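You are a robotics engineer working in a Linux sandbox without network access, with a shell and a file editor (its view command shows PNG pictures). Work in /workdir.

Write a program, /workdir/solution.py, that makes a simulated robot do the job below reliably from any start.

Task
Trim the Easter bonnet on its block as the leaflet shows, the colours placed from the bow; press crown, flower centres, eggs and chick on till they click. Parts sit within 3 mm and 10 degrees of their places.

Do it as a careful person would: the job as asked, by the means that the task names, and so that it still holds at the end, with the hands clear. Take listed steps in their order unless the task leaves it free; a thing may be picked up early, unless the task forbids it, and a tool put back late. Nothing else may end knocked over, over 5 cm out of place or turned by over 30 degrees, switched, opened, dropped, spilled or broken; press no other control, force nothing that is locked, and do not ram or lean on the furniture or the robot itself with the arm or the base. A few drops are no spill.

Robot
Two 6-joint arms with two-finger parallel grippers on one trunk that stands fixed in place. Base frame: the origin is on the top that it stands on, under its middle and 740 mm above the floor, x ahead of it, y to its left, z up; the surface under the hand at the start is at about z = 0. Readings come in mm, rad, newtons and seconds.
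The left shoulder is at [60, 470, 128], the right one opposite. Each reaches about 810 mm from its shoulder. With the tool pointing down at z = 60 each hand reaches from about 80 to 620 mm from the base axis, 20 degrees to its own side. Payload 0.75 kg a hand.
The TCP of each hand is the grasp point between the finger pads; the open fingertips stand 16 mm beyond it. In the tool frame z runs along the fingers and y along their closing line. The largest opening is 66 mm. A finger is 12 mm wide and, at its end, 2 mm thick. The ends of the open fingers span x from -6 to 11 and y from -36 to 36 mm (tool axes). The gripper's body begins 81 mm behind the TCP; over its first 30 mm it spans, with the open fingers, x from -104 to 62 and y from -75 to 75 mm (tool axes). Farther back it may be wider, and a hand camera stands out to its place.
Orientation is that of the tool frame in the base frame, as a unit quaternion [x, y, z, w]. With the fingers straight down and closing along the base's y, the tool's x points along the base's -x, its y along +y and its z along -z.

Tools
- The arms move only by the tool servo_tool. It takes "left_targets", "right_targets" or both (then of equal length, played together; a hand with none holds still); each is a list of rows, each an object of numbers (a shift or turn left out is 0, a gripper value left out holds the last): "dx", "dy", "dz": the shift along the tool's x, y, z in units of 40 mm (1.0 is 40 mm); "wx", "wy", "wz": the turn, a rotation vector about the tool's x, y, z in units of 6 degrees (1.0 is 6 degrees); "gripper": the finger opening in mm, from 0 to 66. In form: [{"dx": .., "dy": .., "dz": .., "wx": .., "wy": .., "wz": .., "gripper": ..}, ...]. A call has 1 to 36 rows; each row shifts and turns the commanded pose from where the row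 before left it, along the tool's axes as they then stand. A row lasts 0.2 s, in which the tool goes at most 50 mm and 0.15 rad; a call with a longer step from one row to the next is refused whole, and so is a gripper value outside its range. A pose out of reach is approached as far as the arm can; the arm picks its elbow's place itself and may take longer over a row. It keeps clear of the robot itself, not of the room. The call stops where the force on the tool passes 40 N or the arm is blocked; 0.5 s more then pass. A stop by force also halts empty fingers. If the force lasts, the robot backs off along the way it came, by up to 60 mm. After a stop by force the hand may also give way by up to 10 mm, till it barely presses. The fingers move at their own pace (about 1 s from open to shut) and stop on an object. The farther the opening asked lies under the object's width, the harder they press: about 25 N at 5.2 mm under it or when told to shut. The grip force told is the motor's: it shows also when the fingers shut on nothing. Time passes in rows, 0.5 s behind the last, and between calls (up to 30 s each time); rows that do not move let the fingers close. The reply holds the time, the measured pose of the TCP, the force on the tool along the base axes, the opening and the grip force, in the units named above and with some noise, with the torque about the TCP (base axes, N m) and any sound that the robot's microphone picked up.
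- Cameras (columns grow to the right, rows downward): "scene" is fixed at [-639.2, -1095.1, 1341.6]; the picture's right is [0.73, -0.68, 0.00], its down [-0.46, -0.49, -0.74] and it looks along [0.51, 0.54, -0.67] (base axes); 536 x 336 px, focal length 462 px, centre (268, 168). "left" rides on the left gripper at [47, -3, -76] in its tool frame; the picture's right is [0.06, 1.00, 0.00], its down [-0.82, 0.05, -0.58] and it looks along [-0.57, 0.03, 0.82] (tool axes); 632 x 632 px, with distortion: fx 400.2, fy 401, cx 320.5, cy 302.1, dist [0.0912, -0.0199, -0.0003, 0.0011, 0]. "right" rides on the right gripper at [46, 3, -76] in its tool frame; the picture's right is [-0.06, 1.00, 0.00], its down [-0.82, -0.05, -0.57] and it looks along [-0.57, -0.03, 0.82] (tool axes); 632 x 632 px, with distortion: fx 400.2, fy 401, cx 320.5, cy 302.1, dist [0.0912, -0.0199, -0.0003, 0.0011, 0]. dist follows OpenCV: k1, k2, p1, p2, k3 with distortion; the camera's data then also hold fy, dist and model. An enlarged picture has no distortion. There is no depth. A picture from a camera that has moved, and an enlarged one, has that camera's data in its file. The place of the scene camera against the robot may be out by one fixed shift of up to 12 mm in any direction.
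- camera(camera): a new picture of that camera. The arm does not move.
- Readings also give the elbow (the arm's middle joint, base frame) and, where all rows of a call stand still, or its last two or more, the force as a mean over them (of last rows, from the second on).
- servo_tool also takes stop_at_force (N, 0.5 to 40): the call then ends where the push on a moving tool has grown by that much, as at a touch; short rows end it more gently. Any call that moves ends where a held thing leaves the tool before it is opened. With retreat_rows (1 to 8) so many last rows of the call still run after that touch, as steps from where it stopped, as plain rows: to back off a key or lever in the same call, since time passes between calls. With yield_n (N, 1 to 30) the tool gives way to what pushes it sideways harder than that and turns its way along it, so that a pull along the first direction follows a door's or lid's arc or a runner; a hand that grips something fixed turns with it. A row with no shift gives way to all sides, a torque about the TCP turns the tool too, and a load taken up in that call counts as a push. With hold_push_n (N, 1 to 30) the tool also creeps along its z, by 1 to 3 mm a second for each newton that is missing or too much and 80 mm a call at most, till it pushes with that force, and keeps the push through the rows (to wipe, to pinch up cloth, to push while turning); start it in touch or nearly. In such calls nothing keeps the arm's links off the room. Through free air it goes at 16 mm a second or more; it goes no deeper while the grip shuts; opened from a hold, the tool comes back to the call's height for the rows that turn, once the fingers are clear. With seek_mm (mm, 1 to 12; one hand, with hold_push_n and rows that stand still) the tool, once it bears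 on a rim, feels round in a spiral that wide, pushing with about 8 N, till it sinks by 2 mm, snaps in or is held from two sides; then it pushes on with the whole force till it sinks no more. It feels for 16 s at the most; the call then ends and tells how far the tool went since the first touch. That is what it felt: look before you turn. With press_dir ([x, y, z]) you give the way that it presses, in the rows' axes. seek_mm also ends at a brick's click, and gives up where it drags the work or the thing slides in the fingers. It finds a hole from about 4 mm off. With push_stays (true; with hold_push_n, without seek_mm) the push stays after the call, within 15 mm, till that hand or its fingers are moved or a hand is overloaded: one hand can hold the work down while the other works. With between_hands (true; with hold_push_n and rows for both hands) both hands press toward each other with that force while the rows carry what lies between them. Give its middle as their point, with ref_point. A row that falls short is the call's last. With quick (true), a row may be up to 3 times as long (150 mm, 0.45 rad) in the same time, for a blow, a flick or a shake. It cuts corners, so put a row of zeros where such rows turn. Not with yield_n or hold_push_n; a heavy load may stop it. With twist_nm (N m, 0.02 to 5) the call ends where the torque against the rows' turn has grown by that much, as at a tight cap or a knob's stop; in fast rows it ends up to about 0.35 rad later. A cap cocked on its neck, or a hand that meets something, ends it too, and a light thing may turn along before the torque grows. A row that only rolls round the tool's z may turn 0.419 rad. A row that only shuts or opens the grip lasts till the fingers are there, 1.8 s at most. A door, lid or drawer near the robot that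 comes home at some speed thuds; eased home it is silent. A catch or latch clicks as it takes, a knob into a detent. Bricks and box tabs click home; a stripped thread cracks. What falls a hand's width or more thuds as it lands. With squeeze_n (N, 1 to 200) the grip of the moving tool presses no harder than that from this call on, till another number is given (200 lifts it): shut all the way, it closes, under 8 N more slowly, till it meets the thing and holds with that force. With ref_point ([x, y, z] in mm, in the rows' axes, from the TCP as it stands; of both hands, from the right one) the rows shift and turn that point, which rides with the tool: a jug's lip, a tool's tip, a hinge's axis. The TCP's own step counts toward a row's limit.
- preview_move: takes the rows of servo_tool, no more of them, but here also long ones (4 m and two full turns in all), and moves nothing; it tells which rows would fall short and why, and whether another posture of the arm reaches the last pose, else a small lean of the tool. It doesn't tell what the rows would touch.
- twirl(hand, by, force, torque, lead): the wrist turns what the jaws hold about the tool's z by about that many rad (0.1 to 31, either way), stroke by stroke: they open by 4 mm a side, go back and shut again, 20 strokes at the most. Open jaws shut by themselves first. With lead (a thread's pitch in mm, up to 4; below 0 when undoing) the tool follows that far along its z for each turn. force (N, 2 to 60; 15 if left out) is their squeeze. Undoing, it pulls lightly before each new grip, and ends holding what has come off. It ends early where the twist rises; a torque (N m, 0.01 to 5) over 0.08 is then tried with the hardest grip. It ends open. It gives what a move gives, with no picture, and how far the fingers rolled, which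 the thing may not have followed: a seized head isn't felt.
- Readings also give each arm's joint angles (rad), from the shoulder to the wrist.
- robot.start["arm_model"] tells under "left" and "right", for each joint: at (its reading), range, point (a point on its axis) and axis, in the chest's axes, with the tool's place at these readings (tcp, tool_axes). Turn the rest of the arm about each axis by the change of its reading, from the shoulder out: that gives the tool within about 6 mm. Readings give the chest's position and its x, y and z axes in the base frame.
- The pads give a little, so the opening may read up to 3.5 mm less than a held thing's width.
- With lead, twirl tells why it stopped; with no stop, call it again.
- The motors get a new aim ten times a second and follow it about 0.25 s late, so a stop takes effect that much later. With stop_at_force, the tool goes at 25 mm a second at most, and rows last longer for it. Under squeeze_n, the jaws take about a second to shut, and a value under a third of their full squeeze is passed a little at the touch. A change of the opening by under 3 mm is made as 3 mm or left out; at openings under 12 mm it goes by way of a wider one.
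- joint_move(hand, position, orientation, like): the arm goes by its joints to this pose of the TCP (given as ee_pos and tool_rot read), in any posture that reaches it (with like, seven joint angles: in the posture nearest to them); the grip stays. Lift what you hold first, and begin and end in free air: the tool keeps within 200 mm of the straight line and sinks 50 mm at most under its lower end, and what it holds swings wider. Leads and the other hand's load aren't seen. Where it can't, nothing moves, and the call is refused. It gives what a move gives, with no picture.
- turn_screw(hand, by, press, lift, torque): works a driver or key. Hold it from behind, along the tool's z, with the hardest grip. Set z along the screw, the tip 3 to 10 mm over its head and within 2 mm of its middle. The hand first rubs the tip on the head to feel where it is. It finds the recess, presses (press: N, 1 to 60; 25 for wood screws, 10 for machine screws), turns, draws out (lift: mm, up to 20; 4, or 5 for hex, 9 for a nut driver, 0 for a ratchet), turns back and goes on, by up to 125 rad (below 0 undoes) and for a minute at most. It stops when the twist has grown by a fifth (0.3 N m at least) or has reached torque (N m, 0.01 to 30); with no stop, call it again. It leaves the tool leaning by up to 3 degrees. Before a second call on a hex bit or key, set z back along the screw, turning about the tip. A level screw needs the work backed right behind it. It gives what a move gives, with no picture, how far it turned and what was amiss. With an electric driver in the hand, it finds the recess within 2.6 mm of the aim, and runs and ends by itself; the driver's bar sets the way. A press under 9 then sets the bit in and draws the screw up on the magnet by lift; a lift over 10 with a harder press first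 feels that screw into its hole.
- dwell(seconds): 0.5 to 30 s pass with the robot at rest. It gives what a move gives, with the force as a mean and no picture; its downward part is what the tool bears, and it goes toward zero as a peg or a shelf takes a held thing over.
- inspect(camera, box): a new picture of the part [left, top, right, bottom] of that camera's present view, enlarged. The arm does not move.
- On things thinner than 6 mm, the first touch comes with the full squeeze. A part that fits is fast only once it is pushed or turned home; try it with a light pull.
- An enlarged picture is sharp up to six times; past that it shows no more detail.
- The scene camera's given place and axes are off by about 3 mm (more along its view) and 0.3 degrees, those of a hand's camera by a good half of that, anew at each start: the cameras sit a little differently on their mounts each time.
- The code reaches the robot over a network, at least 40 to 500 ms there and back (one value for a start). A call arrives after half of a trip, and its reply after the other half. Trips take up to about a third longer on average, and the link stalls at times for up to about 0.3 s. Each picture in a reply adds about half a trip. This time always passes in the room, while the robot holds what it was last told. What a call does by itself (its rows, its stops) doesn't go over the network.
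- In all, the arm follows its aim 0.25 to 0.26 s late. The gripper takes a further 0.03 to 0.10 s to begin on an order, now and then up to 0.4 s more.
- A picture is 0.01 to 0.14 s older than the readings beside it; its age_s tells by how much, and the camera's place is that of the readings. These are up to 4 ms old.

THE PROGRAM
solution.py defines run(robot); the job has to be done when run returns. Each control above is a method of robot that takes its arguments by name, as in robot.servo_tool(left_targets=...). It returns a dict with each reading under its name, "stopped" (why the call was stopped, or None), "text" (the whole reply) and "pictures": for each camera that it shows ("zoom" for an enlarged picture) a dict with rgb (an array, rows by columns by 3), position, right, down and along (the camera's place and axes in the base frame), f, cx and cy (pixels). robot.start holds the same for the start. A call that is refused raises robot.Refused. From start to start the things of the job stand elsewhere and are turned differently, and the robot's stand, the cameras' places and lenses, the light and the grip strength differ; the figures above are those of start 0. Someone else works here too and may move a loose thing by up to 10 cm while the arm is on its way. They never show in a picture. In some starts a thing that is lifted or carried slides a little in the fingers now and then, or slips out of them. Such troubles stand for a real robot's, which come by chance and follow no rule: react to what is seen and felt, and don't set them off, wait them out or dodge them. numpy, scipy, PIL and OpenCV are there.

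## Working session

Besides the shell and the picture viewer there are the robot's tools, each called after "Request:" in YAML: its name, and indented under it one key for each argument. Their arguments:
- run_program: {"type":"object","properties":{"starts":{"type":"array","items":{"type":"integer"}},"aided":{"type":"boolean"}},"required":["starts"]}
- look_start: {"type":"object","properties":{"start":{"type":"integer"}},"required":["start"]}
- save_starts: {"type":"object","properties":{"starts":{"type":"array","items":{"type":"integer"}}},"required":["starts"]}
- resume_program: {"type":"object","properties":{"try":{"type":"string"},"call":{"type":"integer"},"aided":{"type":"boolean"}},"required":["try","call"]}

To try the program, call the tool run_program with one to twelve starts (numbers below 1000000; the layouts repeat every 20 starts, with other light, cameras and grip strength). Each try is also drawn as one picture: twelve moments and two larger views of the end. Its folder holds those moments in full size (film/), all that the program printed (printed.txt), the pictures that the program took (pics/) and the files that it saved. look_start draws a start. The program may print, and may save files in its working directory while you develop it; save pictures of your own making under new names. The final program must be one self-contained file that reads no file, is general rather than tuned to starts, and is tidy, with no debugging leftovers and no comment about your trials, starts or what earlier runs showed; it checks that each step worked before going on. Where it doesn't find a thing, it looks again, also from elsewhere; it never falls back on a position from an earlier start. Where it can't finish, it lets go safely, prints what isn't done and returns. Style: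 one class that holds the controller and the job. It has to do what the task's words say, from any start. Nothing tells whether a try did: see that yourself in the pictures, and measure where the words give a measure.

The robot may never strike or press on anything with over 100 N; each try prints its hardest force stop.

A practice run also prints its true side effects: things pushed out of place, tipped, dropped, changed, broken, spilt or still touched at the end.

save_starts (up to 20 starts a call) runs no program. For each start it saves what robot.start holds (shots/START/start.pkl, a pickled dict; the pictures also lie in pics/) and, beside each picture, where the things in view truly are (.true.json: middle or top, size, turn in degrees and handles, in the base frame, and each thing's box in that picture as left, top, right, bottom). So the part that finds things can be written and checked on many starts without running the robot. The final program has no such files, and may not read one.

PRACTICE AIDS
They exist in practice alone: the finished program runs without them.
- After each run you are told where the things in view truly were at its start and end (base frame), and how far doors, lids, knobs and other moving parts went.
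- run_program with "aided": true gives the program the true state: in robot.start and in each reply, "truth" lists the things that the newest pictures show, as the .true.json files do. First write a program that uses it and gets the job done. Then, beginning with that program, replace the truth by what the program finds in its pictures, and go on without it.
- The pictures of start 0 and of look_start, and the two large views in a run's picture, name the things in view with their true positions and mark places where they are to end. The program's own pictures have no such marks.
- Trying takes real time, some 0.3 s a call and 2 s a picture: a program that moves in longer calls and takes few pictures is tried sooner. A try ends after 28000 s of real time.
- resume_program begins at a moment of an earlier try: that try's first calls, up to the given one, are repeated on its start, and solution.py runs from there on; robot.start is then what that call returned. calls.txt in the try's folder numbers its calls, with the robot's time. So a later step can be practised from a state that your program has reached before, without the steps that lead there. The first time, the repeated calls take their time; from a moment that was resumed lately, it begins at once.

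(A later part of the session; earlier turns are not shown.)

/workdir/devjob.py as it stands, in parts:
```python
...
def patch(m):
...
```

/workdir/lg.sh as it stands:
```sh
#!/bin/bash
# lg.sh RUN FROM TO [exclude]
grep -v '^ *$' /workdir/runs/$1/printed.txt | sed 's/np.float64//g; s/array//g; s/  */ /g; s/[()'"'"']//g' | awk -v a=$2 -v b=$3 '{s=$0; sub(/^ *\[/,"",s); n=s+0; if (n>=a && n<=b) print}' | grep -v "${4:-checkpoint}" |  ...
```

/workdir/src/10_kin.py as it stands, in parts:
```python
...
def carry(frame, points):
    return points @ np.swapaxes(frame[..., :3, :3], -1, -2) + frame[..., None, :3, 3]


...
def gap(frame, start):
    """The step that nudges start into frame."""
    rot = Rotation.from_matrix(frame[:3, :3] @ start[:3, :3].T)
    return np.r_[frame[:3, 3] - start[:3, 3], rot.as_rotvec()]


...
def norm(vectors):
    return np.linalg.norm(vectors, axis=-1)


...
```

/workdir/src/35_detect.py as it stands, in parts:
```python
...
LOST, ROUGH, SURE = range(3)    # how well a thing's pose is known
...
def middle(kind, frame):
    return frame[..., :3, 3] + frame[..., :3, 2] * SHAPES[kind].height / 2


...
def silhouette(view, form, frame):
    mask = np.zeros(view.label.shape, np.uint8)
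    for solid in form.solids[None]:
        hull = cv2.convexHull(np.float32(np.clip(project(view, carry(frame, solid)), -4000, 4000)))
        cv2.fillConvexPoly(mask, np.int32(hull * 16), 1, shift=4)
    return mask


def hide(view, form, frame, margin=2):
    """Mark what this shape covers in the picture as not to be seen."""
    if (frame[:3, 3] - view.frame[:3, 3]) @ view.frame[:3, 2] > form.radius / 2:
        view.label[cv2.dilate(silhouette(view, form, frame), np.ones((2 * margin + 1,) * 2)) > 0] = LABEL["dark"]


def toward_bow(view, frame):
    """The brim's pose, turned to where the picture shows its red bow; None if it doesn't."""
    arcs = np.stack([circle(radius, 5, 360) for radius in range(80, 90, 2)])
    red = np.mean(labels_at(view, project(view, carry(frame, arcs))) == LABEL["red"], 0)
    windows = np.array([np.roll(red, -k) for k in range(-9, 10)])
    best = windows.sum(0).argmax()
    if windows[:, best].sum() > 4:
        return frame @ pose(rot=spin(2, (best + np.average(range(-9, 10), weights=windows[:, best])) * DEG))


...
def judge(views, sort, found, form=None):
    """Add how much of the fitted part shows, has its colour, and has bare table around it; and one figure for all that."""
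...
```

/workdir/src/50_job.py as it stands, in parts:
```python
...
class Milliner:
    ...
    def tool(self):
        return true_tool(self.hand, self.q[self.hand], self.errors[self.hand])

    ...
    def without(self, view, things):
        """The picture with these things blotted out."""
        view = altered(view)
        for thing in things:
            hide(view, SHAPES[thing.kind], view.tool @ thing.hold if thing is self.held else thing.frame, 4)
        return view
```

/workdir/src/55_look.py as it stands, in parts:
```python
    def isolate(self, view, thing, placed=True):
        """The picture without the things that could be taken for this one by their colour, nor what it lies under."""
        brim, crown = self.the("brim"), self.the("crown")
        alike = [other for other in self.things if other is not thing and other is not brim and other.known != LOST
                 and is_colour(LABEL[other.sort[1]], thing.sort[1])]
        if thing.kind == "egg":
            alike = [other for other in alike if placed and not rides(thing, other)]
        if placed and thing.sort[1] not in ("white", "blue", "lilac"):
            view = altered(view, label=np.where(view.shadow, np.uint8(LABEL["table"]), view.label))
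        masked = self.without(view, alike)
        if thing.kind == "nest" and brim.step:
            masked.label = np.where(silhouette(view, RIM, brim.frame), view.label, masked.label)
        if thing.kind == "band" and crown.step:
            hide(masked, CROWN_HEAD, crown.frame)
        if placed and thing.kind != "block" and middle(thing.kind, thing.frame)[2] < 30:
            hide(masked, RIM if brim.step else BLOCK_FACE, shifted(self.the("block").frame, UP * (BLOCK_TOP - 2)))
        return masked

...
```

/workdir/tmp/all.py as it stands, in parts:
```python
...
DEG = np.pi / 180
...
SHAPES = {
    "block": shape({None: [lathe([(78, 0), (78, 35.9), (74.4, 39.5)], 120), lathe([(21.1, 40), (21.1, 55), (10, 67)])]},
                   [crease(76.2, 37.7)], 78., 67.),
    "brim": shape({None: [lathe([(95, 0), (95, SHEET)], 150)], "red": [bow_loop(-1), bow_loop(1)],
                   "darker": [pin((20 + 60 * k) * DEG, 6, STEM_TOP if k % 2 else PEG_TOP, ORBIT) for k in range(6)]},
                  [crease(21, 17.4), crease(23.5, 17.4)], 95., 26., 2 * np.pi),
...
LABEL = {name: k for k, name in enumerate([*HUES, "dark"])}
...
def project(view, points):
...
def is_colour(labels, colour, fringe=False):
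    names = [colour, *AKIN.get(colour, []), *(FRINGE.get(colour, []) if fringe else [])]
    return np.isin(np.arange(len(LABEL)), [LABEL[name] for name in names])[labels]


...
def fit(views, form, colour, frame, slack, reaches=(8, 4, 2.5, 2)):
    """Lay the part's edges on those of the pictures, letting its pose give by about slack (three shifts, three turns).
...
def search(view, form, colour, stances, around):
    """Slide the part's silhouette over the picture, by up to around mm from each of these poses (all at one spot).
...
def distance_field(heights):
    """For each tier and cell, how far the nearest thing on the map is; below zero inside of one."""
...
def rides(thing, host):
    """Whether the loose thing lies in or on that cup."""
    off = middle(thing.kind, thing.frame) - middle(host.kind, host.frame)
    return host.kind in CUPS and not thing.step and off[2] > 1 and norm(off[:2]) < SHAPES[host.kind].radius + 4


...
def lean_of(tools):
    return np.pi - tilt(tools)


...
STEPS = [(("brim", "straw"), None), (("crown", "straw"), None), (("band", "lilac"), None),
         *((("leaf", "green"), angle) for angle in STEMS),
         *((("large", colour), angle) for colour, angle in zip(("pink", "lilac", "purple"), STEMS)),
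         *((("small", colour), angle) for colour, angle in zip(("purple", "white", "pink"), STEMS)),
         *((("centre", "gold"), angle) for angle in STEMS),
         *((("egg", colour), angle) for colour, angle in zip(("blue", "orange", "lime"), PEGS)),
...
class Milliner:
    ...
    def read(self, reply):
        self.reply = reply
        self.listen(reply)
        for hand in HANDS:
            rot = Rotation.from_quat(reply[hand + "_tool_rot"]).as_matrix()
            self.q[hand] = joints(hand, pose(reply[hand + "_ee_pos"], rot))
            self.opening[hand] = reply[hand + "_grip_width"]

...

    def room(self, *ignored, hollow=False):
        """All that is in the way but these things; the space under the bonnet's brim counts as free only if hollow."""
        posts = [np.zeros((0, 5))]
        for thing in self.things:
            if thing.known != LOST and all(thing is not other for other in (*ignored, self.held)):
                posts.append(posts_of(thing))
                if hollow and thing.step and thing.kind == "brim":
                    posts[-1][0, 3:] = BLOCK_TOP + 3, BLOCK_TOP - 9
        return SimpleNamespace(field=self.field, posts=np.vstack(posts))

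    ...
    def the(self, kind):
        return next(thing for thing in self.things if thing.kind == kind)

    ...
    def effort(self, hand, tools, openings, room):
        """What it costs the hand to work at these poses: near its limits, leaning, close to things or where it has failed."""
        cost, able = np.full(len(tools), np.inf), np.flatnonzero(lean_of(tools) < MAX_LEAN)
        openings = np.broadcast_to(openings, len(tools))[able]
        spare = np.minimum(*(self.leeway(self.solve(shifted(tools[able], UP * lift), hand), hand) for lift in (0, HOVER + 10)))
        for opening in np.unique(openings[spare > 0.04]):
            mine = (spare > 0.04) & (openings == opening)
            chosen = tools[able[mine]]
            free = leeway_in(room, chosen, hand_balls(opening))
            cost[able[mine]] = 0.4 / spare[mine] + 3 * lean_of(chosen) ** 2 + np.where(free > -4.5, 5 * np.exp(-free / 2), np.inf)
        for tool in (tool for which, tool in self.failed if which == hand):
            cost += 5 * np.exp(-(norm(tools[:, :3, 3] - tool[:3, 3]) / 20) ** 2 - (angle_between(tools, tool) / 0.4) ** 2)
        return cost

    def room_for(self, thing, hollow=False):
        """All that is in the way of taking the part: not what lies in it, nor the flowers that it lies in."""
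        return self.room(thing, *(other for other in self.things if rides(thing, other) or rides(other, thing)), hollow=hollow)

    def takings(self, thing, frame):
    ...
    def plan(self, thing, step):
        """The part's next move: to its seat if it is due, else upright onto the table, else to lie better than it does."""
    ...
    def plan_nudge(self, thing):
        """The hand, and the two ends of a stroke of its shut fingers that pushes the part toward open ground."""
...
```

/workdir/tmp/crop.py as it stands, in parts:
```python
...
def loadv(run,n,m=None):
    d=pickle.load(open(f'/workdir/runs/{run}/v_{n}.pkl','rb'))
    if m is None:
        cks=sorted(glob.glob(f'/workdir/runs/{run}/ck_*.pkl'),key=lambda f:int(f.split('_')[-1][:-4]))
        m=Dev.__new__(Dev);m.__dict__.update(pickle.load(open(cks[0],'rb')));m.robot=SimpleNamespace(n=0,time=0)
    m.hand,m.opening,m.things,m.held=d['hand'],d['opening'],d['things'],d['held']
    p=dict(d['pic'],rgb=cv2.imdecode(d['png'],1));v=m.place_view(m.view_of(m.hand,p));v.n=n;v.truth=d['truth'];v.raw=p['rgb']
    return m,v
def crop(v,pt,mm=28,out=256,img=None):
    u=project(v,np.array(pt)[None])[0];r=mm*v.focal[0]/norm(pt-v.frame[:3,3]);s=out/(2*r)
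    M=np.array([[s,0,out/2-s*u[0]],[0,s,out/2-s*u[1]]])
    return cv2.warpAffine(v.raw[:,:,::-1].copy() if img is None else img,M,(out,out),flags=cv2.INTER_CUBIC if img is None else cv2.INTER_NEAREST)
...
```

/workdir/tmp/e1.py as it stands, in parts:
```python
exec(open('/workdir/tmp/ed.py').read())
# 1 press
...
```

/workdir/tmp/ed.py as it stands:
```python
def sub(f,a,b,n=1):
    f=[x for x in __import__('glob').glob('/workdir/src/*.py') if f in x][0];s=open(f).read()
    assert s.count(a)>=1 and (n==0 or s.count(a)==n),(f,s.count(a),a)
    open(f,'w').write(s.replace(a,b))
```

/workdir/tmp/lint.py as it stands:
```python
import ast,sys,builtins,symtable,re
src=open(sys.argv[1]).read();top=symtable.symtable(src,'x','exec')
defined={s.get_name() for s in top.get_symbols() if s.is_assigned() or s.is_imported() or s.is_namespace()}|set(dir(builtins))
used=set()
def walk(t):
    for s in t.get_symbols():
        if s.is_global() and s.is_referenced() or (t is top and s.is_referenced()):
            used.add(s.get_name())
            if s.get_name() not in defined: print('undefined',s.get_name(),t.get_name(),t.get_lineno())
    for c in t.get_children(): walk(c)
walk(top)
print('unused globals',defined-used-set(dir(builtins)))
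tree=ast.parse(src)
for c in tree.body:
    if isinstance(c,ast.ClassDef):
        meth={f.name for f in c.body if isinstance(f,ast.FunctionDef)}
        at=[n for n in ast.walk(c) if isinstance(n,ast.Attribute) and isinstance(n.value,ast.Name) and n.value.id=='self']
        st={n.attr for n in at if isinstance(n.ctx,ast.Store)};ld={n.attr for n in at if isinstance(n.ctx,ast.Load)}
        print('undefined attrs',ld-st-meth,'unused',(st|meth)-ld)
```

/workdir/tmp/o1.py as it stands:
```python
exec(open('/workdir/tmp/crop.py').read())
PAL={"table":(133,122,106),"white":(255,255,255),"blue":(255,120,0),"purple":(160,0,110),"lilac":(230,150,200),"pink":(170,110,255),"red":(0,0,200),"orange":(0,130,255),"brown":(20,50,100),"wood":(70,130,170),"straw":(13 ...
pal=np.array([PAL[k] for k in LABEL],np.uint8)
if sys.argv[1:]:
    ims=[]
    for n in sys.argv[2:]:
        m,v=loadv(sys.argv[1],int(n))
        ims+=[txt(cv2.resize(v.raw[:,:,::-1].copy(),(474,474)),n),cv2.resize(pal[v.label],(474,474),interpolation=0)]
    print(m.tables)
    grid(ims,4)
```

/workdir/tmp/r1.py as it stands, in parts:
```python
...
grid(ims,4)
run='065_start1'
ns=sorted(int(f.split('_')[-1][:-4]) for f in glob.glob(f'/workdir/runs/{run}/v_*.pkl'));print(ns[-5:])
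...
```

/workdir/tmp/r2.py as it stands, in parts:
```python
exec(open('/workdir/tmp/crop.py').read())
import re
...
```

View /workdir/tmp/m.png

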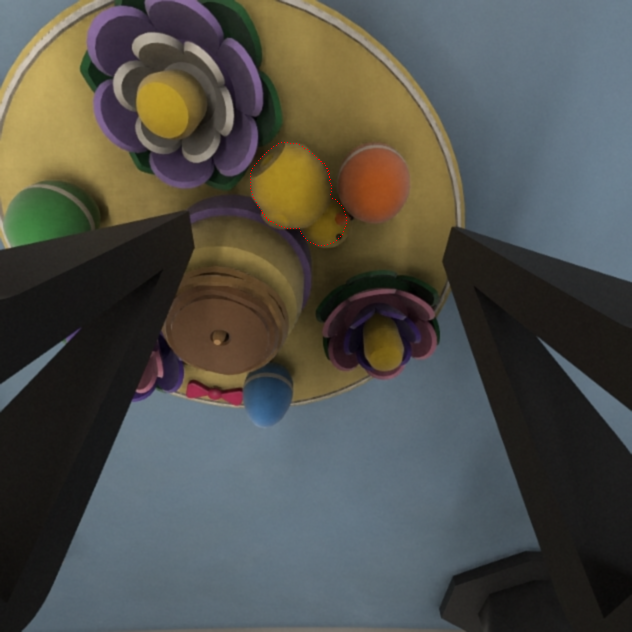

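```bash
cd /workdir; python - <<'EOF'
exec(open('/workdir/tmp/ed.py').read())
sub('50_','''    def room(self, *ignored, hollow=False):
        """All that is in the way but these things; the space under the bonnet's brim counts as free only if hollow."""
''','''    def room(self, *ignored, hollow=False, give=4.5):
        """All that is in the way but these things, and how far fingers may crowd it; hollow leaves the space under the brim free."""
''')
sub('50_','''posts=np.vstack(posts))''','''posts=np.vstack(posts), give=give)''')
sub('60_','''np.where(free > -4.5, 5''','''np.where(free > -room.give, 5''')
sub('60_','''        return self.room(thing, *(other for other in self.things if rides(thing, other) or rides(other, thing)), hollow=hollow)
''','''        nested = (other for other in self.things if rides(thing, other) or rides(other, thing))
        return self.room(thing, *nested, hollow=hollow, give=4.5 + min(thing.misses, 6))
''')
EOF
cat > tmp/r3.py <<'EOF'
exec(open('/workdir/tmp/crop.py').read())
run='065_start1'
m,v=loadv(run,1534);m.field=distance_field(m.heights);patch(m)
th=m.the('chick');m.failed=[]
for th.misses in (0,1,2,4):
    mv=m.plan(th,STEPS[-1]);print(mv.cost,mv.cost<np.inf and (mv.width,lean_of(mv.tool)/DEG));st=m.plan_nudge(th)
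EOF
python tmp/r3.py; cat src/*.py > tmp/all.py; python tmp/lint.py tmp/all.py; ./lg.sh 065_start15 0 2000 'settled|hold|bonnet|refit|press|below|lowered|entered|checkpoint|seat |in_place|TEXT|route' | cut -c1-170 | head -230
```

```text
[0 0s l] plan [inf inf inf inf inf]
inf False
[0 0s l] nudge inf [321.25 -11.38  53.56] left [37.  0.  0.] 0.0
[0 0s l] plan [  inf   inf   inf 84.94 85.12]
84.93805597890913 (np.float64(28.0), np.float64(56.0))
[0 0s l] nudge 161.73 [321.25 -11.38  53.56] right [37.  0.  0.] 0.0
[0 0s l] plan [  inf   inf   inf 84.94 85.12]
84.93805597890913 (np.float64(28.0), np.float64(56.0))
[0 0s l] nudge 161.73 [321.25 -11.38  53.56] right [37.  0.  0.] 0.0
[0 0s l] plan [   inf    inf 179.72  84.94  85.12]
84.93805597890913 (np.float64(28.0), np.float64(56.0))
[0 0s l] nudge 161.73 [321.25 -11.38  53.56] right [37.  0.  0.] 0.0
unused globals {'run'}
undefined attrs set() unused {'__init__', 'work'}
[54 138s r] checkpoint survey
THING crown, straw [491.1 96.9 25.9] 0 2
THING small, white [121.4 -28.9 8.7] 0 2
THING block, wood [355.9 44.3 34.3] 2 2
THING large, lilac [ 377.7 -347.6 8.2] 0 2
THING nest, brown [354.7 415.4 5.7] 1 2
THING leaf, green [195.1 -31.1 6. ] 0 2
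THING brim, straw [231.9 260.5 13. ] 0 2
THING small, purple [354. -77. 7.4] 1 2
THING large, pink [ 345.3 -232. 8.5] 1 2
THING leaf, green [ 247.6 -199.7 5.9] 0 2
THING large, purple [ 424.3 -190.1 8.1] 0 2
THING small, pink [ 469.7 -371. 8. ] 1 2
THING leaf, green [ 94. -197.3 5.9] 1 2
THING egg, orange [ 198.7 -361.3 10. ] 99 1
THING centre, gold [ 417.3 -115.4 7. ] 85 1
THING egg, blue [ 279.1 -349.9 10.2] 99 1
THING chick, gold [389.4 300.1 12.5] 97 1
THING band, lilac [484.3 254.9 7.1] 0 2
THING centre, gold [ 539.3 -323.2 7. ] 82 1
THING egg, lime [ 535.9 -239.4 11.1] 97 1
THING centre, gold [431.2 5.8 8.2] 84 1
[59 183s r] inspect centre, gold 0.62 0.99 0.58 [431.9 7.02 6.39] 84 -1.71
[59 183s r] plan [inf inf inf inf]
[59 183s r] move brim, straw, None centre, gold inf [431.9 7.02 6.39] 84.25
[59 183s r] nudge 9.29 [431.9 7.02 6.39] right [18.5 32.04 0. ] 45.0
[63 203s r] settled 0 [-0.22 0.71 -3.28]
[73 228s r] inspect centre, gold 0.86 0.99 0.84 [454.2 31.17 5.37] 89 -2.66
[73 228s r] plan [ inf 29.23 29.66 30.39]
[73 228s r] move brim, straw, None centre, gold 29.23 left False 12.07 86.0 [454.2 31.17 5.37] 88.7
[77 252s l] refit centre 0.79 0.99 [-0.74 -0.13 1.34 -0.19 0.05 0.61] 0.99 89
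[79 256s l] settled 0 [ 0.01 0.26 -1.41]
[80 256s l] refit centre 0.47 0.77 [-0.24 0.15 0.7 -0.21 0. -0.49] 0.99 88
[85 262s l] TOO LOW -3.11
[88 265s l] refit centre 0.39 0.41 [-0.26 0.14 -0.29 -0.26 0.1 0.16] 0.99 88
[88 265s l] not down -0.26
[97 302s r] inspect centre, gold 0.68 0.97 0.65 [454.07 31.91 6.37] 89 -1.68
[97 302s r] plan [ inf 34.25 34.68 35.4 ]
[97 302s r] move brim, straw, None centre, gold 34.25 left False 12.03 86.0 [454.07 31.91 6.37] 89.11
[101 323s l] refit centre 0.86 0.99 [-0.65 -0.14 0.52 0. -0.01 0.31] 0.99 89
[107 336s l] settled 4 [-0.1 0.59 -2.6 ]
[108 336s l] refit centre 0.44 0.8 [-0.16 0.1 0.38 0.07 -0. -0.27] 0.99 89
[113 342s l] refit centre 0.35 0.43 [-0.29 0.07 -0.09 -0.26 0.07 -0.08] 0.99 89
[113 342s l] not down 0.32
[122 379s r] inspect centre, gold 0.76 0.97 0.73 [454.06 31.85 6.04] 89 -1.98
[122 379s r] plan [ inf 39.01 39.45 40.15]
[122 379s r] move brim, straw, None centre, gold 39.01 left False 12.08 86.0 [454.06 31.85 6.04] 88.58
[126 400s l] refit centre 0.85 0.99 [-0.79 -0.15 1.06 -0.15 0.03 0.3 ] 0.99 88
[133 416s l] settled 5 [-0.16 -0.16 0.07]
[134 416s l] refit centre 0.44 0.74 [-0.13 -0.02 -0.31 -0.33 0.08 -0.05] 0.99 88
[139 421s l] refit centre 0.36 0.36 [-0.28 0.04 0.36 0.08 0.01 -0.1 ] 0.99 88
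[139 421s l] not down 0.17
[148 458s r] inspect centre, gold 0.64 0.96 0.59 [454.57 31.22 6.14] 100 -3.04
[148 458s r] plan [ inf 51.19 52.3 51.12]
[148 458s r] move brim, straw, None centre, gold 51.12 left False 41.0 86.0 [454.57 31.22 6.14] 99.56
[152 480s l] refit centre 0.82 0.98 [-2. 0.28 1.25 -0.58 0.12 5.34] 0.96 99
[155 486s l] settled 1 [-0.26 0.23 -2.75]
[156 486s l] refit centre 0.66 0.96 [-0.07 2.32 0.76 -0.78 0.13 1.55] 0.99 98
[161 497s l] settled 3 [ 0.21 -0.75 -0.1 ]
[162 497s l] refit centre 0.61 0.95 [ 0.01 -0.26 -0.23 -0.49 0.18 0.19] 0.99 98
[166 501s l] refit centre 0.55 0.95 [-0.37 -0.48 -0.56 -0.4 -0.01 0.75] 0.99 97
 [167] TEXT [stopped in row 2 left hand: the held thing left the tool; the commanded pose is now the measured one] []
[167 502s l] gripped centre 1.82 0.0 22.0 [4.78 0.21 7.25]
[177 535s r] inspect centre, gold 0.65 0.97 0.63 [459.62 27.26 8.03] 77 -0.92
[177 535s r] in_place brim [-123.19 215.7 -40.98 -0.23 0.1 -0.57]
[177 535s r] move brim, straw, None brim, straw 3.49 left True 0.25 0.0 [231.9 260.52 13.01] 0.25
[181 550s l] refit brim 0.97 0.93 [-0.16 -0.16 0.55 0.21 -0.04 -0.08] 0.84 0
[187 565s l] settled 4 [-0.19 0.64 -0.09]
[188 565s l] refit brim 0.95 0.94 [ 0.14 -0. -0.38 0.1 0.28 -0.36] 0.54 0
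[191 569s l] refit brim 0.88 0.98 [ 2.7 -0.26 -0.69 0.08 0.58 0.03] 0.48 1
[192 571s l] gripped brim -0.01 46.8 31.0 [-0.47 0.36 -0.32]
[194 573s l] hold 0.92 0.99 [ 0.87 0.17 0.41 -0.46 -0.8 -0.75] 46.8
[196 578s l] searched
[196 578s l] hold 0.76 0.91 [ 0.47 0.27 1.87 0.42 -1.31 0.44] 46.8
[199 582s l] hold 0.87 0.91 [-0.19 0. 0.95 0.29 -0.46 0.04] 46.8
[206 597s l] settled 5 [-0.15 0.02 -0.46]
[210 601s l] hold 0.84 0.91 [-0.14 0.22 0.12 -0.64 -0.14 0.06] 46.8
[210 601s l] entered [ 0.99 -0.54 1.16 -0.3 -1.11 -0.11] [0.7, 0.2, 1.6]
[211 604s l] lowered -2.28 [-0.07 0.01 -2.28 -0.15 -1.03 -0.06] [-1.6, 0.5, 1.8]
[214 609s l] DONE brim, straw, None
[214 609s l] checkpoint 
[216 612s l] review 0.99 217.0 [-0.39 0.35 -0.94 0.11 -0.14 -2.75]
[216 612s l] bonnet 0.99 218.0 [ 0.02 0.01 0.04 -0. 0.06 2.81] 40.08
[216 612s l] in_place crown [136.33 51.81 -43.17 0.06 0.26 1.48]
[216 612s l] move crown, straw, None crown, straw 2.48 left True 0.17 0.13 [491.1 96.87 25.91] 0.25
[219 622s l] refit crown 0.98 0.99 [ 0.45 0.59 0.16 -0.14 0.05 -0.18] 0.99 0
[228 643s l] settled 6 [ 1.25 -1.16 6.53]
[229 643s l] refit crown 0.98 0.98 [ 0.01 0.02 -0.21 -0.12 0.08 -0.47] 1.0 0
[232 648s l] not down 7.63
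[238 664s l] inspect crown, straw 0.79 0.99 0.77 [491.54 97.01 24.74] 1 -1.78
[238 664s l] in_place crown [136.94 51.39 -44.34 -1.17 -0.16 -4.19]
[238 664s l] move crown, straw, None crown, straw 2.45 left True 12.05 0.13 [491.54 97.01 24.74] 1.09
[240 667s l] refit crown 0.98 0.98 [-0.95 0.33 1.14 1.11 -0.22 0.01] 1.0 0
[247 683s l] settled 5 [-0.32 -0.08 -1.32]
[248 683s l] refit crown 0.98 0.98 [-0.12 -0.14 0.09 0.1 -0.06 -0.55] 1.0 1
[253 689s l] refit crown 0.88 0.98 [-0.15 0.25 -0.28 -0.02 0.22 0.22] 0.9 0
[254 691s l] gripped crown 0.4 53.6 30.6 [-0.14 0.47 0.31]
[256 693s l] hold 0.92 0.97 [ 0.23 -0.13 -0.23 0.05 0.33 0.63] 53.6
[258 697s l] hold 0.91 0.97 [-0.03 -0. 0.01 0.03 -0.19 0.14] 53.6
[258 697s l] bonnet 0.96 66.0 [-0.05 0.53 0.1 -0.2 -0.01 -0.19] 40.18
[261 700s l] hold 0.91 0.97 [ 0.01 -0.02 -0.02 0.05 0.03 0.04] 53.6
[261 700s l] bonnet 0.95 111.0 [-0.26 -0.12 0.14 0.09 0.02 0.02] 40.32
[266 711s l] settled 3 [ 0.58 0.09 -0.07]
[269 714s l] hold 0.86 0.97 [-0.01 0. 0.02 0.06 -0. 0.23] 53.6
[269 714s l] entered [-0.4 0.36 -0.46 -0.9 -0.58 -0.74] [0.2, -0.5, 1.6]
 [271] TEXT [heard: snap] [heard]
[272 718s l] lowered -0.65 [ 0.18 0.52 -0.65 -1.04 -0.8 -0.62] [-0.4, -3.7, 10.0]
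[275 724s l] DONE crown, straw, None
[275 724s l] checkpoint 
[275 724s l] in_place band [129.99 209.35 -42.75 0.33 -0.24 2.16]
[275 724s l] move band, lilac, None band, lilac 2.62 left True 0.22 0.07 [484.34 254.85 7.11] 0.45
[277 731s l] refit band 0.0 0.0 [ 0.11 -0.71 -0.52 -0.42 0.24 -0.01] 1.0 0
[285 750s l] sweep band, lilac band, 0.81, [412., 228., 6.], 0
[290 767s l] inspect band, lilac 0.64 0.98 0.62 [412.03 228.15 5.43] 1 -1.64
[290 767s l] in_place band [ 57.72 182.52 -44.43 -0.71 -0.58 -1.64]
[290 767s l] move band, lilac, None band, lilac 2.68 left True 0.03 0.07 [412.03 228.15 5.43] 0.96
[292 776s l] refit band 0.89 0.99 [-0.27 -0.24 0.3 0.72 0.06 0.03] 1.0 1
[295 783s l] settled 1 [-0.05 -0.13 -1.98]
[296 783s l] refit band 0.85 0.98 [ 0.03 0.3 0.09 0.1 0.37 -0.2 ] 1.0 0
[299 787s l] refit band 0.86 0.98 [-0.14 -0.12 0.24 -0.04 0.03 -0.52] 0.93 0
[300 789s l] gripped band 0.28 60.8 30.7 [-0.53 0.75 0.4 ]
[302 791s l] hold 0.73 0.94 [ 0.37 -0.04 -0.2 -0.03 0.14 -0.01] 60.8
[304 796s l] hold 0.75 0.9 [-0. 0. 0.06 0.01 -0.07 0.15] 60.8
[304 796s l] bonnet 0.97 110.0 [ 0.28 0.48 -0.22 -0.01 -0.12 0.25] 40.1
[305 799s l] DRIFT [0.56 0.78 7.6 ]
[308 801s l] hold 0.73 0.88 [ 0.02 -0. 0.01 0.01 -0.02 0.74] 60.8
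[308 801s l] bonnet 0.98 187.0 [-0.06 -0.11 -0.01 0.06 -0.07 0.01] 40.08
[311 807s l] settled 1 [ 0.11 -0.32 -0.65]
[315 811s l] hold 0.73 0.81 [ 0. 0. -0.01 -0. 0.05 0.03] 60.8
[315 811s l] entered [-0.21 0.34 0.32 -0.28 -0.22 0.06] [2.5, -4.2, 1.8]
[319 817s l] lowered -0.69 [-0.33 0.51 -0.69 -0.75 -0.52 -0.03] [1.2, -0.3, 6.3]
[323 823s l] bonnet 0.97 100.0 [-0.62 0.48 0.11 -0. 0.12 0.02] 40.19
[323 823s l] seat band 0.88 0.84
[323 823s l] in_place band [ 0.84 -0.12 -1.11 -0.11 -0.1 1.16]
[323 823s l] DONE band, lilac, None
[323 823s l] checkpoint 
[323 823s l] in_place leaf [-93.92 -88.79 -43.31 0.01 0.51 3.36]
[323 823s l] move leaf, green, 80 leaf, green 2.15 left True 0.25 0.15 [195.06 -31.13 6.03] 0.38
[325 830s l] refit leaf 0.93 0.99 [ 0.27 -0.14 0.73 0.17 -0.48 0.06] 1.0 0
[328 837s l] settled 1 [ 0.19 -0.64 -0.36]
[329 837s l] refit leaf 0.92 0.99 [-0.17 -0.02 0.1 -0.04 -0.02 -0.01] 1.0 0
[333 841s l] refit leaf 0.9 0.99 [ 0.19 0.14 -0.02 0.1 -0.04 0.03] 1.0 0
[334 844s l] gripped leaf 0.73 54.0 1.5 [ 0.61 -0.42 1.42]
[336 846s l] hold 0.77 0.98 [-1.06 0.09 2.01 -0.04 -2.55 0.04] 54.0
[338 852s l] hold 0.81 0.96 [-0.05 0. 0.14 0.03 -0.14 -0.01] 54.0
[338 852s l] bonnet 0.98 132.0 [-0.3 -0.13 0. 0.03 0.05 -0. ] 40.19
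[341 856s l] hold 0.79 0.97 [-0. 0. 0.09 -0.02 -0.08 -0.02] 54.0
[341 856s l] bonnet 0.96 281.0 [ 0.37 -0.12 0.11 0.02 0.2 0.03] 40.3
[346 867s l] settled 3 [-0.05 0.18 -1.93]
[349 870s l] hold 0.81 0.98 [ 0.07 0.01 -0.08 -0.15 0.1 0.03] 54.0
[349 870s l] entered [ 0.49 -0.45 -0.82 -0.87 -0.5 0.11] [0.0, -0.1, 2.8]
[350 872s l] lowered -1.06 [ 0.51 -0.52 -1.06 -0.87 -0.5 0.12] [0.6, -1.3, 1.7]
[354 878s l] bonnet 0.98 174.0 [ 0.12 -0.39 -0.06 -0.06 -0.24 0.18] 40.24
[354 878s l] seat leaf 0.92 0.98
[354 878s l] in_place leaf [-0.09 -0.47 0.62 0.08 -0.04 -0.06]
[354 878s l] DONE leaf, green, 80
[354 878s l] checkpoint 
[354 878s l] in_place leaf [-129.52 -183.6 -43.66 0.32 -0.21 -28.13]
[354 878s l] move leaf, green, 200 leaf, green 2.96 right True 0.48 0.14 [ 247.58 -199.74 5.89] 0.48
[357 890s r] refit leaf 0.92 0.99 [-0.5 -0.03 -0.24 -0.14 0.21 -0.08] 1.0 0
[361 898s r] settled 2 [ 0.3 0.2 -1.67]
[362 898s r] refit leaf 0.89 0.99 [-0.1 0.01 0.06 -0.08 0.07 -0.03] 1.0 0
[365 902s r] refit leaf 0.88 0.99 [-0.06 -0.32 0.01 0.01 0.05 -0.04] 0.99 0
[366 905s r] gripped leaf -0.59 50.2 2.3 [ 0.18 -0.24 -0.49]
[368 907s r] hold 0.76 0.97 [-0.73 -0.08 2.07 -0.15 -2.42 -0.29] 49.8
[370 912s r] hold 0.81 0.97 [-0.13 -0. 0.17 0.01 -0.16 -0.08] 49.8
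[370 912s r] bonnet 0.96 70.0 [ 0.15 0.13 -0.62 0.09 0.06 -0.02] 39.63
[373 916s r] hold 0.79 0.97 [-0.01 0.04 0.06 -0.31 -0.05 -0.1 ] 49.8
[373 916s r] bonnet 0.96 128.0 [-0.02 0.02 0.1 0.02 -0.02 0.02] 39.72
[379 929s r] settled 4 [-0.28 -0.03 -1.03]
[383 933s r] searched
[383 933s r] hold 0.68 0.98 [ -1.77 -0.13 -2.07 0.66 -13.77 0.05] 49.8
[383 933s r] entered [ -0.32 -1.34 1.55 -13.35 0.13 -0.05] [0.7, 0.6, 2.0]
[386 942s r] hold 0.65 0.97 [ 0.01 -0.02 0.01 0.14 0.14 0.12] 49.8
[386 942s r] bonnet 0.95 53.0 [-0.72 -1.19 0.46 -0.11 -0. -0.85] 40.19
[389 946s r] hold 0.67 0.97 [ 0.01 0.02 -0.02 0.15 -0.03 0.05] 49.8
[389 946s r] bonnet 0.96 93.0 [ 0.06 0.02 -0.56 0.06 -0.27 -0.01] 39.62
[396 961s r] settled 5 [-0.25 0.34 0.25]
[399 964s r] hold 0.67 0.97 [-0.17 0.01 -0.26 -0.16 -1.58 -0.07] 49.8
[399 964s r] entered [ 0.58 -0.23 1.47 -0.37 -1.99 -0.53] [2.0, 3.0, 1.9]
[401 967s r] lowered -1.1 [ 0.9 0.59 -1.1 -0.2 -2.17 -0.55] [3.4, 3.7, 4.3]
[405 974s r] bonnet 0.94 63.0 [ 0.82 0.41 0.38 -0.11 0.38 0.89] 40.0
[405 974s r] seat leaf 0.96 0.98
[405 974s r] in_place leaf [-0.35 -0.7 0.25 0.22 -0.33 -1.2 ]
[405 974s r] DONE leaf, green, 200
[405 974s r] checkpoint 
[405 974s r] in_place leaf [-302.45 -293.27 -43.42 0.81 -0.42 0.98]
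[405 974s r] plan [ inf 10.46]
[405 974s r] move leaf, green, 320 leaf, green 10.46 right False 0.49 0.0 [ 94.03 -197.35 5.85] 0.9
[407 980s r] refit leaf 0.91 0.99 [-0.34 -0.62 -0.22 -0.45 0.15 0.34] 1.0 0
[411 989s r] settled 2 [ 0.71 -0.17 0.11]
[412 989s r] refit leaf 0.91 0.99 [-0.25 -0.22 -0.23 -0.1 0.12 -0.01] 1.0 0
[415 992s r] refit leaf 0.87 0.99 [ 0.07 -0.02 -0.09 -0.06 -0.02 0. ] 0.97 0
[418 998s r] gripped leaf -0.02 52.6 1.4 [-0.79 0.56 -0.23]
[420 1000s r] hold 0.78 0.98 [-0.92 -0.08 1.63 -0.21 -2.66 -0. ] 52.0
[420 1000s r] plan [ inf 9.61]
[422 1006s r] hold 0.86 0.98 [ 0.04 -0. -0.04 0.01 0.12 -0.04] 52.0
[424 1010s r] settled 0 [ 1.27 1.26 -2.34]
[426 1012s r] put -0.65 [-1.17 -1.04 -0.65 0.86 -0.14 0.04]
[429 1018s r] in_place leaf [-228.09 -37.79 -43.28 0.02 -0.02 29.48]
[429 1018s r] move leaf, green, 320 leaf, green 2.52 left True 0.0 0.03 [168.43 58.21 6. ] 0.0
[432 1032s l] refit leaf 0.93 0.99 [ 0.29 0.17 0.83 0.13 -0.2 -0. ] 1.0 0
[435 1039s l] settled 1 [-0.21 -0.18 0.09]
[436 1039s l] refit leaf 0.92 0.99 [-0.05 0.11 0.06 0.03 -0.03 0. ] 1.0 0
[440 1043s l] refit leaf 0.85 0.99 [-0.21 -0.01 -0.26 -0.03 -0. 0.01] 0.96 0
[443 1050s l] gripped leaf -0.92 51.6 1.5 [ 0.98 -0.94 -0.12]
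[445 1052s l] hold 0.75 0.97 [-0.64 0.05 1.86 0.11 -2.69 -0.13] 51.8
[447 1059s l] hold 0.84 0.98 [ 0.07 0.01 -0.09 -0.08 0.12 -0.03] 51.6
[447 1059s l] bonnet 0.96 79.0 [ 0.34 -0.13 0.38 0.1 -0.02 -0.04] 40.39
[450 1063s l] hold 0.82 0.97 [-0.02 0.01 0.05 -0.14 -0.04 -0. ] 51.6
[450 1063s l] bonnet 0.98 143.0 [-0.15 0.19 -0.36 -0.25 -0.42 -0.37] 40.02
[453 1069s l] settled 1 [0.28 0.04 0.69]
[458 1073s l] hold 0.75 0.98 [-0.28 -0.01 0.05 0.13 -1.52 0.03] 51.8
[458 1073s l] entered [ 0.83 -0.27 -0.31 -0.12 -2.41 0.47] [0.2, -0.1, 3.2]
[459 1075s l] lowered -1.64 [-1.35 0.65 -1.64 -0.11 -2.41 0.48] [0.0, -0.7, 5.0]
[463 1081s l] bonnet 0.97 94.0 [-0.17 -0.68 0.2 0.26 0.41 0.04] 40.22
[463 1081s l] seat leaf 0.93 0.98
[463 1081s l] in_place leaf [-0.07 0.48 0.67 0.1 -0.33 0.55]
[463 1081s l] DONE leaf, green, 320
[463 1081s l] checkpoint 
[463 1081s l] in_place large [ 55.94 -287.87 -46.63 0.65 -0.61 -3.42]
[463 1081s l] move large, pink, 80 large, pink 3.5 right True 12.03 0.11 [ 345.31 -232.04 8.52] 0.97
[466 1095s r] refit large 0.95 0.99 [ 0.1 -1.03 -0.04 -0.39 0.45 -0.01] 0.99 0
[470 1104s r] settled 2 [-0.07 -0.34 -0.32]
[471 1104s r] refit large 0.94 0.99 [ 0.38 -0.42 0.05 -0.28 0.12 0.01] 1.0 0
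[475 1108s r] refit large 0.94 0.99 [-0.24 0.25 -0.09 -0.03 0.09 0.02] 0.97 0
[476 1110s r] gripped large -0.2 49.8 31.2 [ 0.32 1. -0.33]
[478 1112s r] hold 0.94 0.98 [-0.26 0.05 0.19 -0.15 -0.09 -0.03] 49.8
[480 1119s r] hold 0.94 0.97 [-0.05 -0.01 0.05 0.07 -0.05 0.04] 49.8
[480 1119s r] bonnet 0.97 89.0 [ 0.62 -0.09 -0.43 0.21 -0.02 0.42] 39.8
```

```bash
cd /workdir; cat tmp/q2.py | head -20; python tmp/q2.py 065_start15 centre gold 80 88 113 166
```

```text
import sys;A=sys.argv[1:];sys.argv=sys.argv[:1]
exec(open('/workdir/tmp/o1.py').read())
run,kind,colour=A[:3];ims=[]
for n in A[3:]:
    m,v=loadv(run,int(n));th=min((t for t in m.things if t.sort==(kind,colour) and not t.step),key=lambda t:norm(t.frame[:3,3]-v.tool[:3,3]))
    form=SHAPES[kind];w=m.isolate(v,th);c=middle(kind,th.frame)
    f=judge([w],th.sort,fit([w],form,colour,th.frame,[4,4,1.2,.02,.02,.05],(12,6,4,2.5,2)))
    g=judge([w],th.sort,fit([w],form,colour,th.frame,[4,4,10,.2,.2,.05],(12,6,4,2.5,2)))
    rows,clear=match_edges(w,form,colour,f.frame,2);print(n,round(f.share,2),round(f.filled,2),len(rows),clear,'free',round(g.share,2),(gap(g.frame,f.frame)*[1,1,1,57,57,57]).round(1))
    im=np.uint8(np.clip(v.raw[:,:,::-1]*1.8,0,255));S=2*max(form.radius,form.height/2)
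    a=crop(v,c,S,380,im);u0=project(v,c[None])[0];s=380/(2*S*v.focal[0]/norm(c-v.frame[:3,3]))
    b=a.copy()
    for u in project(v,carry(f.frame,outline(v,form.solids[None],f.frame)[0])): cv2.circle(b,tuple(np.int32((u-u0)*s+190)),1,(0,0,255),-1)
    for u in rows[:,5:7]: cv2.circle(b,tuple(np.int32((u-u0)*s+190)),1,(0,255,0),-1)
    ims+=[txt(b,n),crop(v,c,S,380,pal[w.label])]
grid(ims,4)
80 0.6 0.77 61 94 free 0.59 [-0.1  0.   0.   0.6  2.   0.2]
88 0.44 0.41 46 95 free 0.44 [-1.1  0.2  1.2  0.8  0.9  0.2]
113 0.42 0.43 46 99 free 0.43 [-0.  -0.1 -0.  -1.4 -0.5 -1. ]
166 0.55 0.95 80 80 free 0.58 [-0.1 -0.  -0.  -0.4 -1.2  0.3]
```

View /workdir/tmp/m.png

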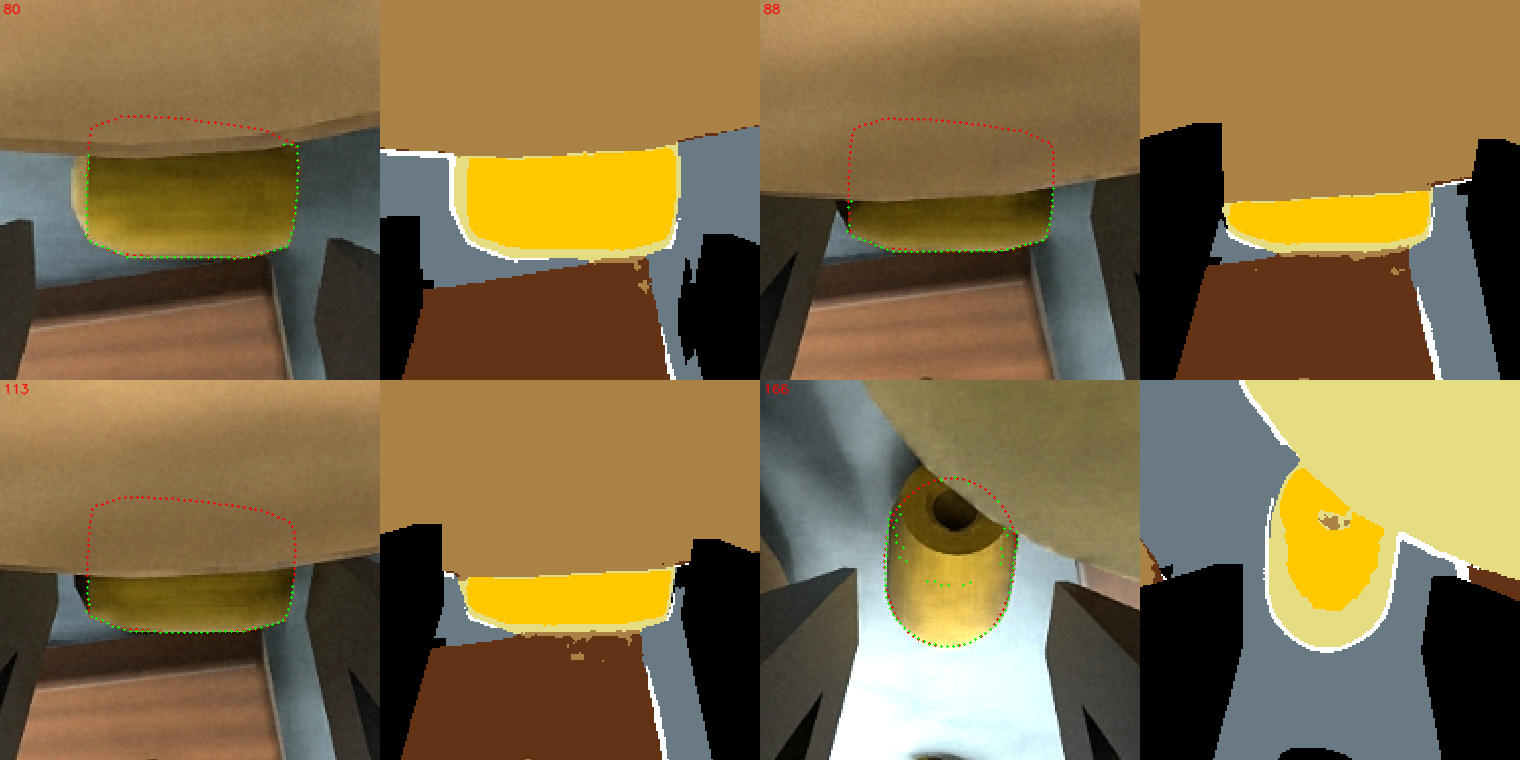

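```bash
cd /workdir; cp -r src old/src_f; python - <<'EOF'
exec(open('/workdir/tmp/ed.py').read())
sub('35_','''    for solid in form.solids[None]:
        hull = cv2.convexHull(np.float32(np.clip(project(view, carry(frame, solid)), -4000, 4000)))
        cv2.fillConvexPoly(mask, np.int32(hull * 16), 1, shift=4)
''','''    for points in (carry(frame, solid) for solid in form.solids[None]):
        ahead = points[(points - view.frame[:3, 3]) @ view.frame[:3, 2] > 10]
        if len(ahead):
            hull = cv2.convexHull(np.float32(np.clip(project(view, ahead), -4000, 4000)))
            cv2.fillConvexPoly(mask, np.int32(hull * 16), 1, shift=4)
''')
sub('35_','''    if (frame[:3, 3] - view.frame[:3, 3]) @ view.frame[:3, 2] > form.radius / 2:
        view.label[cv2''','''    view.label[cv2''')
sub('35_','''def toward_bow(''','''def screens(other, thing, view):
    """Whether the other thing stands beside this one on the camera's side."""
    place = middle(thing.kind, thing.frame)
    away, camera = (middle(other.kind, other.frame) - place)[:2], (view.frame[:3, 3] - place)[:2]
    return norm(away) > SHAPES[other.kind].radius and away @ camera > norm(away) * SHAPES[thing.kind].radius


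def toward_bow(''')
sub('55_','''        """The picture without the things that could be taken for this one by their colour, nor what it lies under."""
        brim, crown = self.the("brim"), self.the("crown")
        alike = [other for other in self.things if other is not thing and other is not brim and other.known != LOST
                 and is_colour(LABEL[other.sort[1]], thing.sort[1])]
        if thing.kind == "egg":
            alike = [other for other in alike if placed and not rides(thing, other)]
''','''        """The picture without the things that could be taken for this one by their colour, nor those in front of it."""
        brim, crown = self.the("brim"), self.the("crown")
        others = [other for other in self.things if other is not thing and other is not brim and other.known != LOST]
        alike = [other for other in others if is_colour(LABEL[other.sort[1]], thing.sort[1])]
        if thing.kind == "egg":
            alike = [other for other in alike if placed and not rides(thing, other)]
''')
sub('55_','''        masked = self.without(view, alike)
''','''        masked = self.without(view, alike + [other for other in others if placed and screens(other, thing, view)])
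''')
EOF
cat > tmp/r4.py <<'EOF'
exec(open('/workdir/tmp/crop.py').read())
import re
from collections import defaultdict
O={'__name__':'o'};exec(''.join(open(f).read() for f in sorted(glob.glob('/workdir/old/src_f/*.py'))),O)
R=defaultdict(list);cnt=0
for run in sys.argv[1:]:
    m=None
    for l in open(f'/workdir/runs/{run}/printed.txt'):
        mm=re.match(r"\[(\d+) \d+s .\] refit (\w+) (\S+) (\S+)",l)
        if not mm: continue
        cnt+=1
        if cnt%3 and float(mm[3])>.6: continue
        n,kind=int(mm[1]),mm[2];m,v=loadv(run,n,m)
        th=min((t for t in m.things if t.kind==kind and not t.step),key=lambda t:norm((t.frame[:3,3]-v.tool[:3,3])[:2]))
        form,colour=SHAPES[kind],th.sort[1];res=[]
        om=O['Milliner'].__new__(O['Milliner']);om.__dict__.update(m.__dict__)
        for mm_ in (om,m):
            t0=time.time();w=mm_.isolate(v,th);t0=time.time()-t0
            starts=[th.frame,search(w,form,colour,[th.frame],8)[1][0]]
            res.append(max((judge([w],th.sort,fit([w],form,colour,s,[4,4,1.2,.02,.02,.05],(12,6,4,2.5,2))) for s in starts),key=lambda f:f.quality))
        d=norm(gap(res[1].frame,res[0].frame)[:3])
        R[th.sort].append((res[0].quality,res[1].quality,d,res[0].points,res[1].points,t0))
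        if abs(res[0].quality-res[1].quality)>.08 or d>.7: print(run,n,th.sort,np.round(R[th.sort][-1],2))
for k,v in sorted(R.items()): print(k,len(v),np.mean(v,0))
EOF
python tmp/r4.py 065_start15 065_start0 065_start1 065_start12 > tmp/a.txt & python tmp/r4.py 065_start4 065_start13 065_start19 058_start3 058_start17 > tmp/b.txt; wait; cat tmp/a.txt tmp/b.txt
```

```text
065_start15 80 ('centre', 'gold') [ 0.46  0.9   0.08 58.   50.    0.01]
065_start15 88 ('centre', 'gold') [ 0.18  0.83  1.22 42.   38.    0.01]
065_start15 108 ('centre', 'gold') [ 0.49  0.9   0.07 58.   49.    0.01]
065_start15 113 ('centre', 'gold') [ 0.18  0.86  0.78 43.   40.    0.01]
065_start15 134 ('centre', 'gold') [ 0.44  0.94  0.04 58.   49.    0.01]
065_start15 139 ('centre', 'gold') [ 0.14  0.81  0.07 40.   35.    0.02]
065_start15 166 ('centre', 'gold') [ 0.53  0.74  0.08 46.   42.    0.01]
065_start15 920 ('centre', 'gold') [ 0.28  0.84  0.75 30.   26.    0.02]
065_start15 933 ('centre', 'gold') [ 0.19  0.15  7.4  18.    7.    0.02]
065_start1 699 ('centre', 'gold') [ 0.    0.85  0.1   0.   71.    0.02]
065_start1 1452 ('chick', 'gold') [ 0.23  0.32  1.14 52.   45.    0.01]
('band', 'lilac') 5 [  0.62   0.62   0.   273.4  273.4    0.01]
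('brim', 'straw') 5 [ 0.86  0.86  0.   64.6  64.6   0.  ]
('centre', 'gold') 56 [ 0.65  0.74  0.19 53.89 54.11  0.01]
('chick', 'gold') 17 [ 0.64  0.65  0.07 93.76 93.35  0.01]
('crown', 'straw') 5 [  0.95   0.95   0.   215.2  215.2    0.01]
('egg', 'blue') 25 [ 0.61  0.61  0.   62.88 62.88  0.01]
('egg', 'lime') 17 [ 0.75  0.75  0.   82.59 82.59  0.01]
('egg', 'orange') 26 [  0.93   0.93   0.   100.08 100.08   0.  ]
('large', 'lilac') 5 [  0.89   0.89   0.   207.6  207.6    0.01]
('large', 'pink') 4 [  0.93   0.93   0.   223.25 223.25   0.01]
('large', 'purple') 6 [  0.91   0.91   0.   215.83 215.83   0.01]
('leaf', 'green') 15 [  0.9    0.9    0.   253.8  253.8    0.01]
('nest', 'brown') 14 [ 0.53  0.53  0.   86.36 86.36  0.01]
('small', 'pink') 10 [  0.76   0.76   0.   123.   123.     0.01]
('small', 'purple') 4 [  0.92   0.92   0.   136.   136.     0.01]
('small', 'white') 5 [  0.94   0.94   0.   123.4  123.4    0.  ]
065_start4 209 ('leaf', 'green') [  0.5    0.84   0.01 197.   193.     0.01]
065_start4 213 ('leaf', 'green') [  0.37   0.7    0.07 161.   156.     0.01]
065_start4 295 ('leaf', 'green') [  0.5    0.83   0.04 193.   192.     0.01]
065_start4 298 ('leaf', 'green') [  0.36   0.68   0.07 157.   152.     0.01]
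058_start3 626 ('small', 'pink') [ 0.39  0.59  0.15 85.   86.    0.01]
058_start3 637 ('small', 'pink') [ 0.37  0.53  0.09 62.   61.    0.01]
058_start3 642 ('small', 'pink') [ 0.08  0.6   1.91 53.   54.    0.01]
058_start3 663 ('small', 'pink') [ 0.59  0.67  0.   89.   89.    0.01]
058_start3 678 ('small', 'pink') [  0.38   0.74   0.13 106.    92.     0.  ]
058_start3 682 ('small', 'pink') [ 0.34  0.55  0.57 85.   73.    0.  ]
058_start3 689 ('small', 'pink') [  0.36   0.81   6.39  86.   105.     0.01]
058_start17 380 ('large', 'lilac') [  0.52   0.5    0.77 130.   119.     0.01]
058_start17 393 ('large', 'lilac') [ 0.27  0.62  0.16 85.   84.    0.01]
('band', 'lilac') 6 [  0.68   0.68   0.   195.5  195.5    0.  ]
('brim', 'straw') 5 [ 0.84  0.84  0.   59.8  59.8   0.  ]
('centre', 'gold') 53 [ 0.86  0.86  0.   77.49 77.49  0.01]
('chick', 'gold') 16 [ 0.63  0.63  0.   95.06 95.06  0.01]
('crown', 'straw') 5 [  0.97   0.97   0.   212.4  212.4    0.01]
('egg', 'blue') 33 [ 0.51  0.51  0.   54.82 54.82  0.01]
('egg', 'lime') 12 [ 0.79  0.79  0.   90.33 90.33  0.01]
('egg', 'orange') 10 [ 0.89  0.89  0.   93.5  93.5   0.01]
('large', 'lilac') 12 [  0.77   0.8    0.09 165.83 163.17   0.01]
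('large', 'pink') 10 [  0.78   0.78   0.   177.   177.     0.01]
('large', 'purple') 6 [  0.91   0.91   0.   218.83 218.83   0.01]
('leaf', 'green') 24 [  0.82   0.87   0.01 233.71 233.08   0.01]
('nest', 'brown') 5 [  0.81   0.81   0.   154.8  154.8    0.  ]
('small', 'pink') 21 [  0.6    0.7    0.49 108.19 107.24   0.01]
('small', 'purple') 6 [  0.92   0.92   0.   141.67 141.67   0.  ]
('small', 'white') 5 [  0.88   0.88   0.   113.4  113.4    0.01]
```

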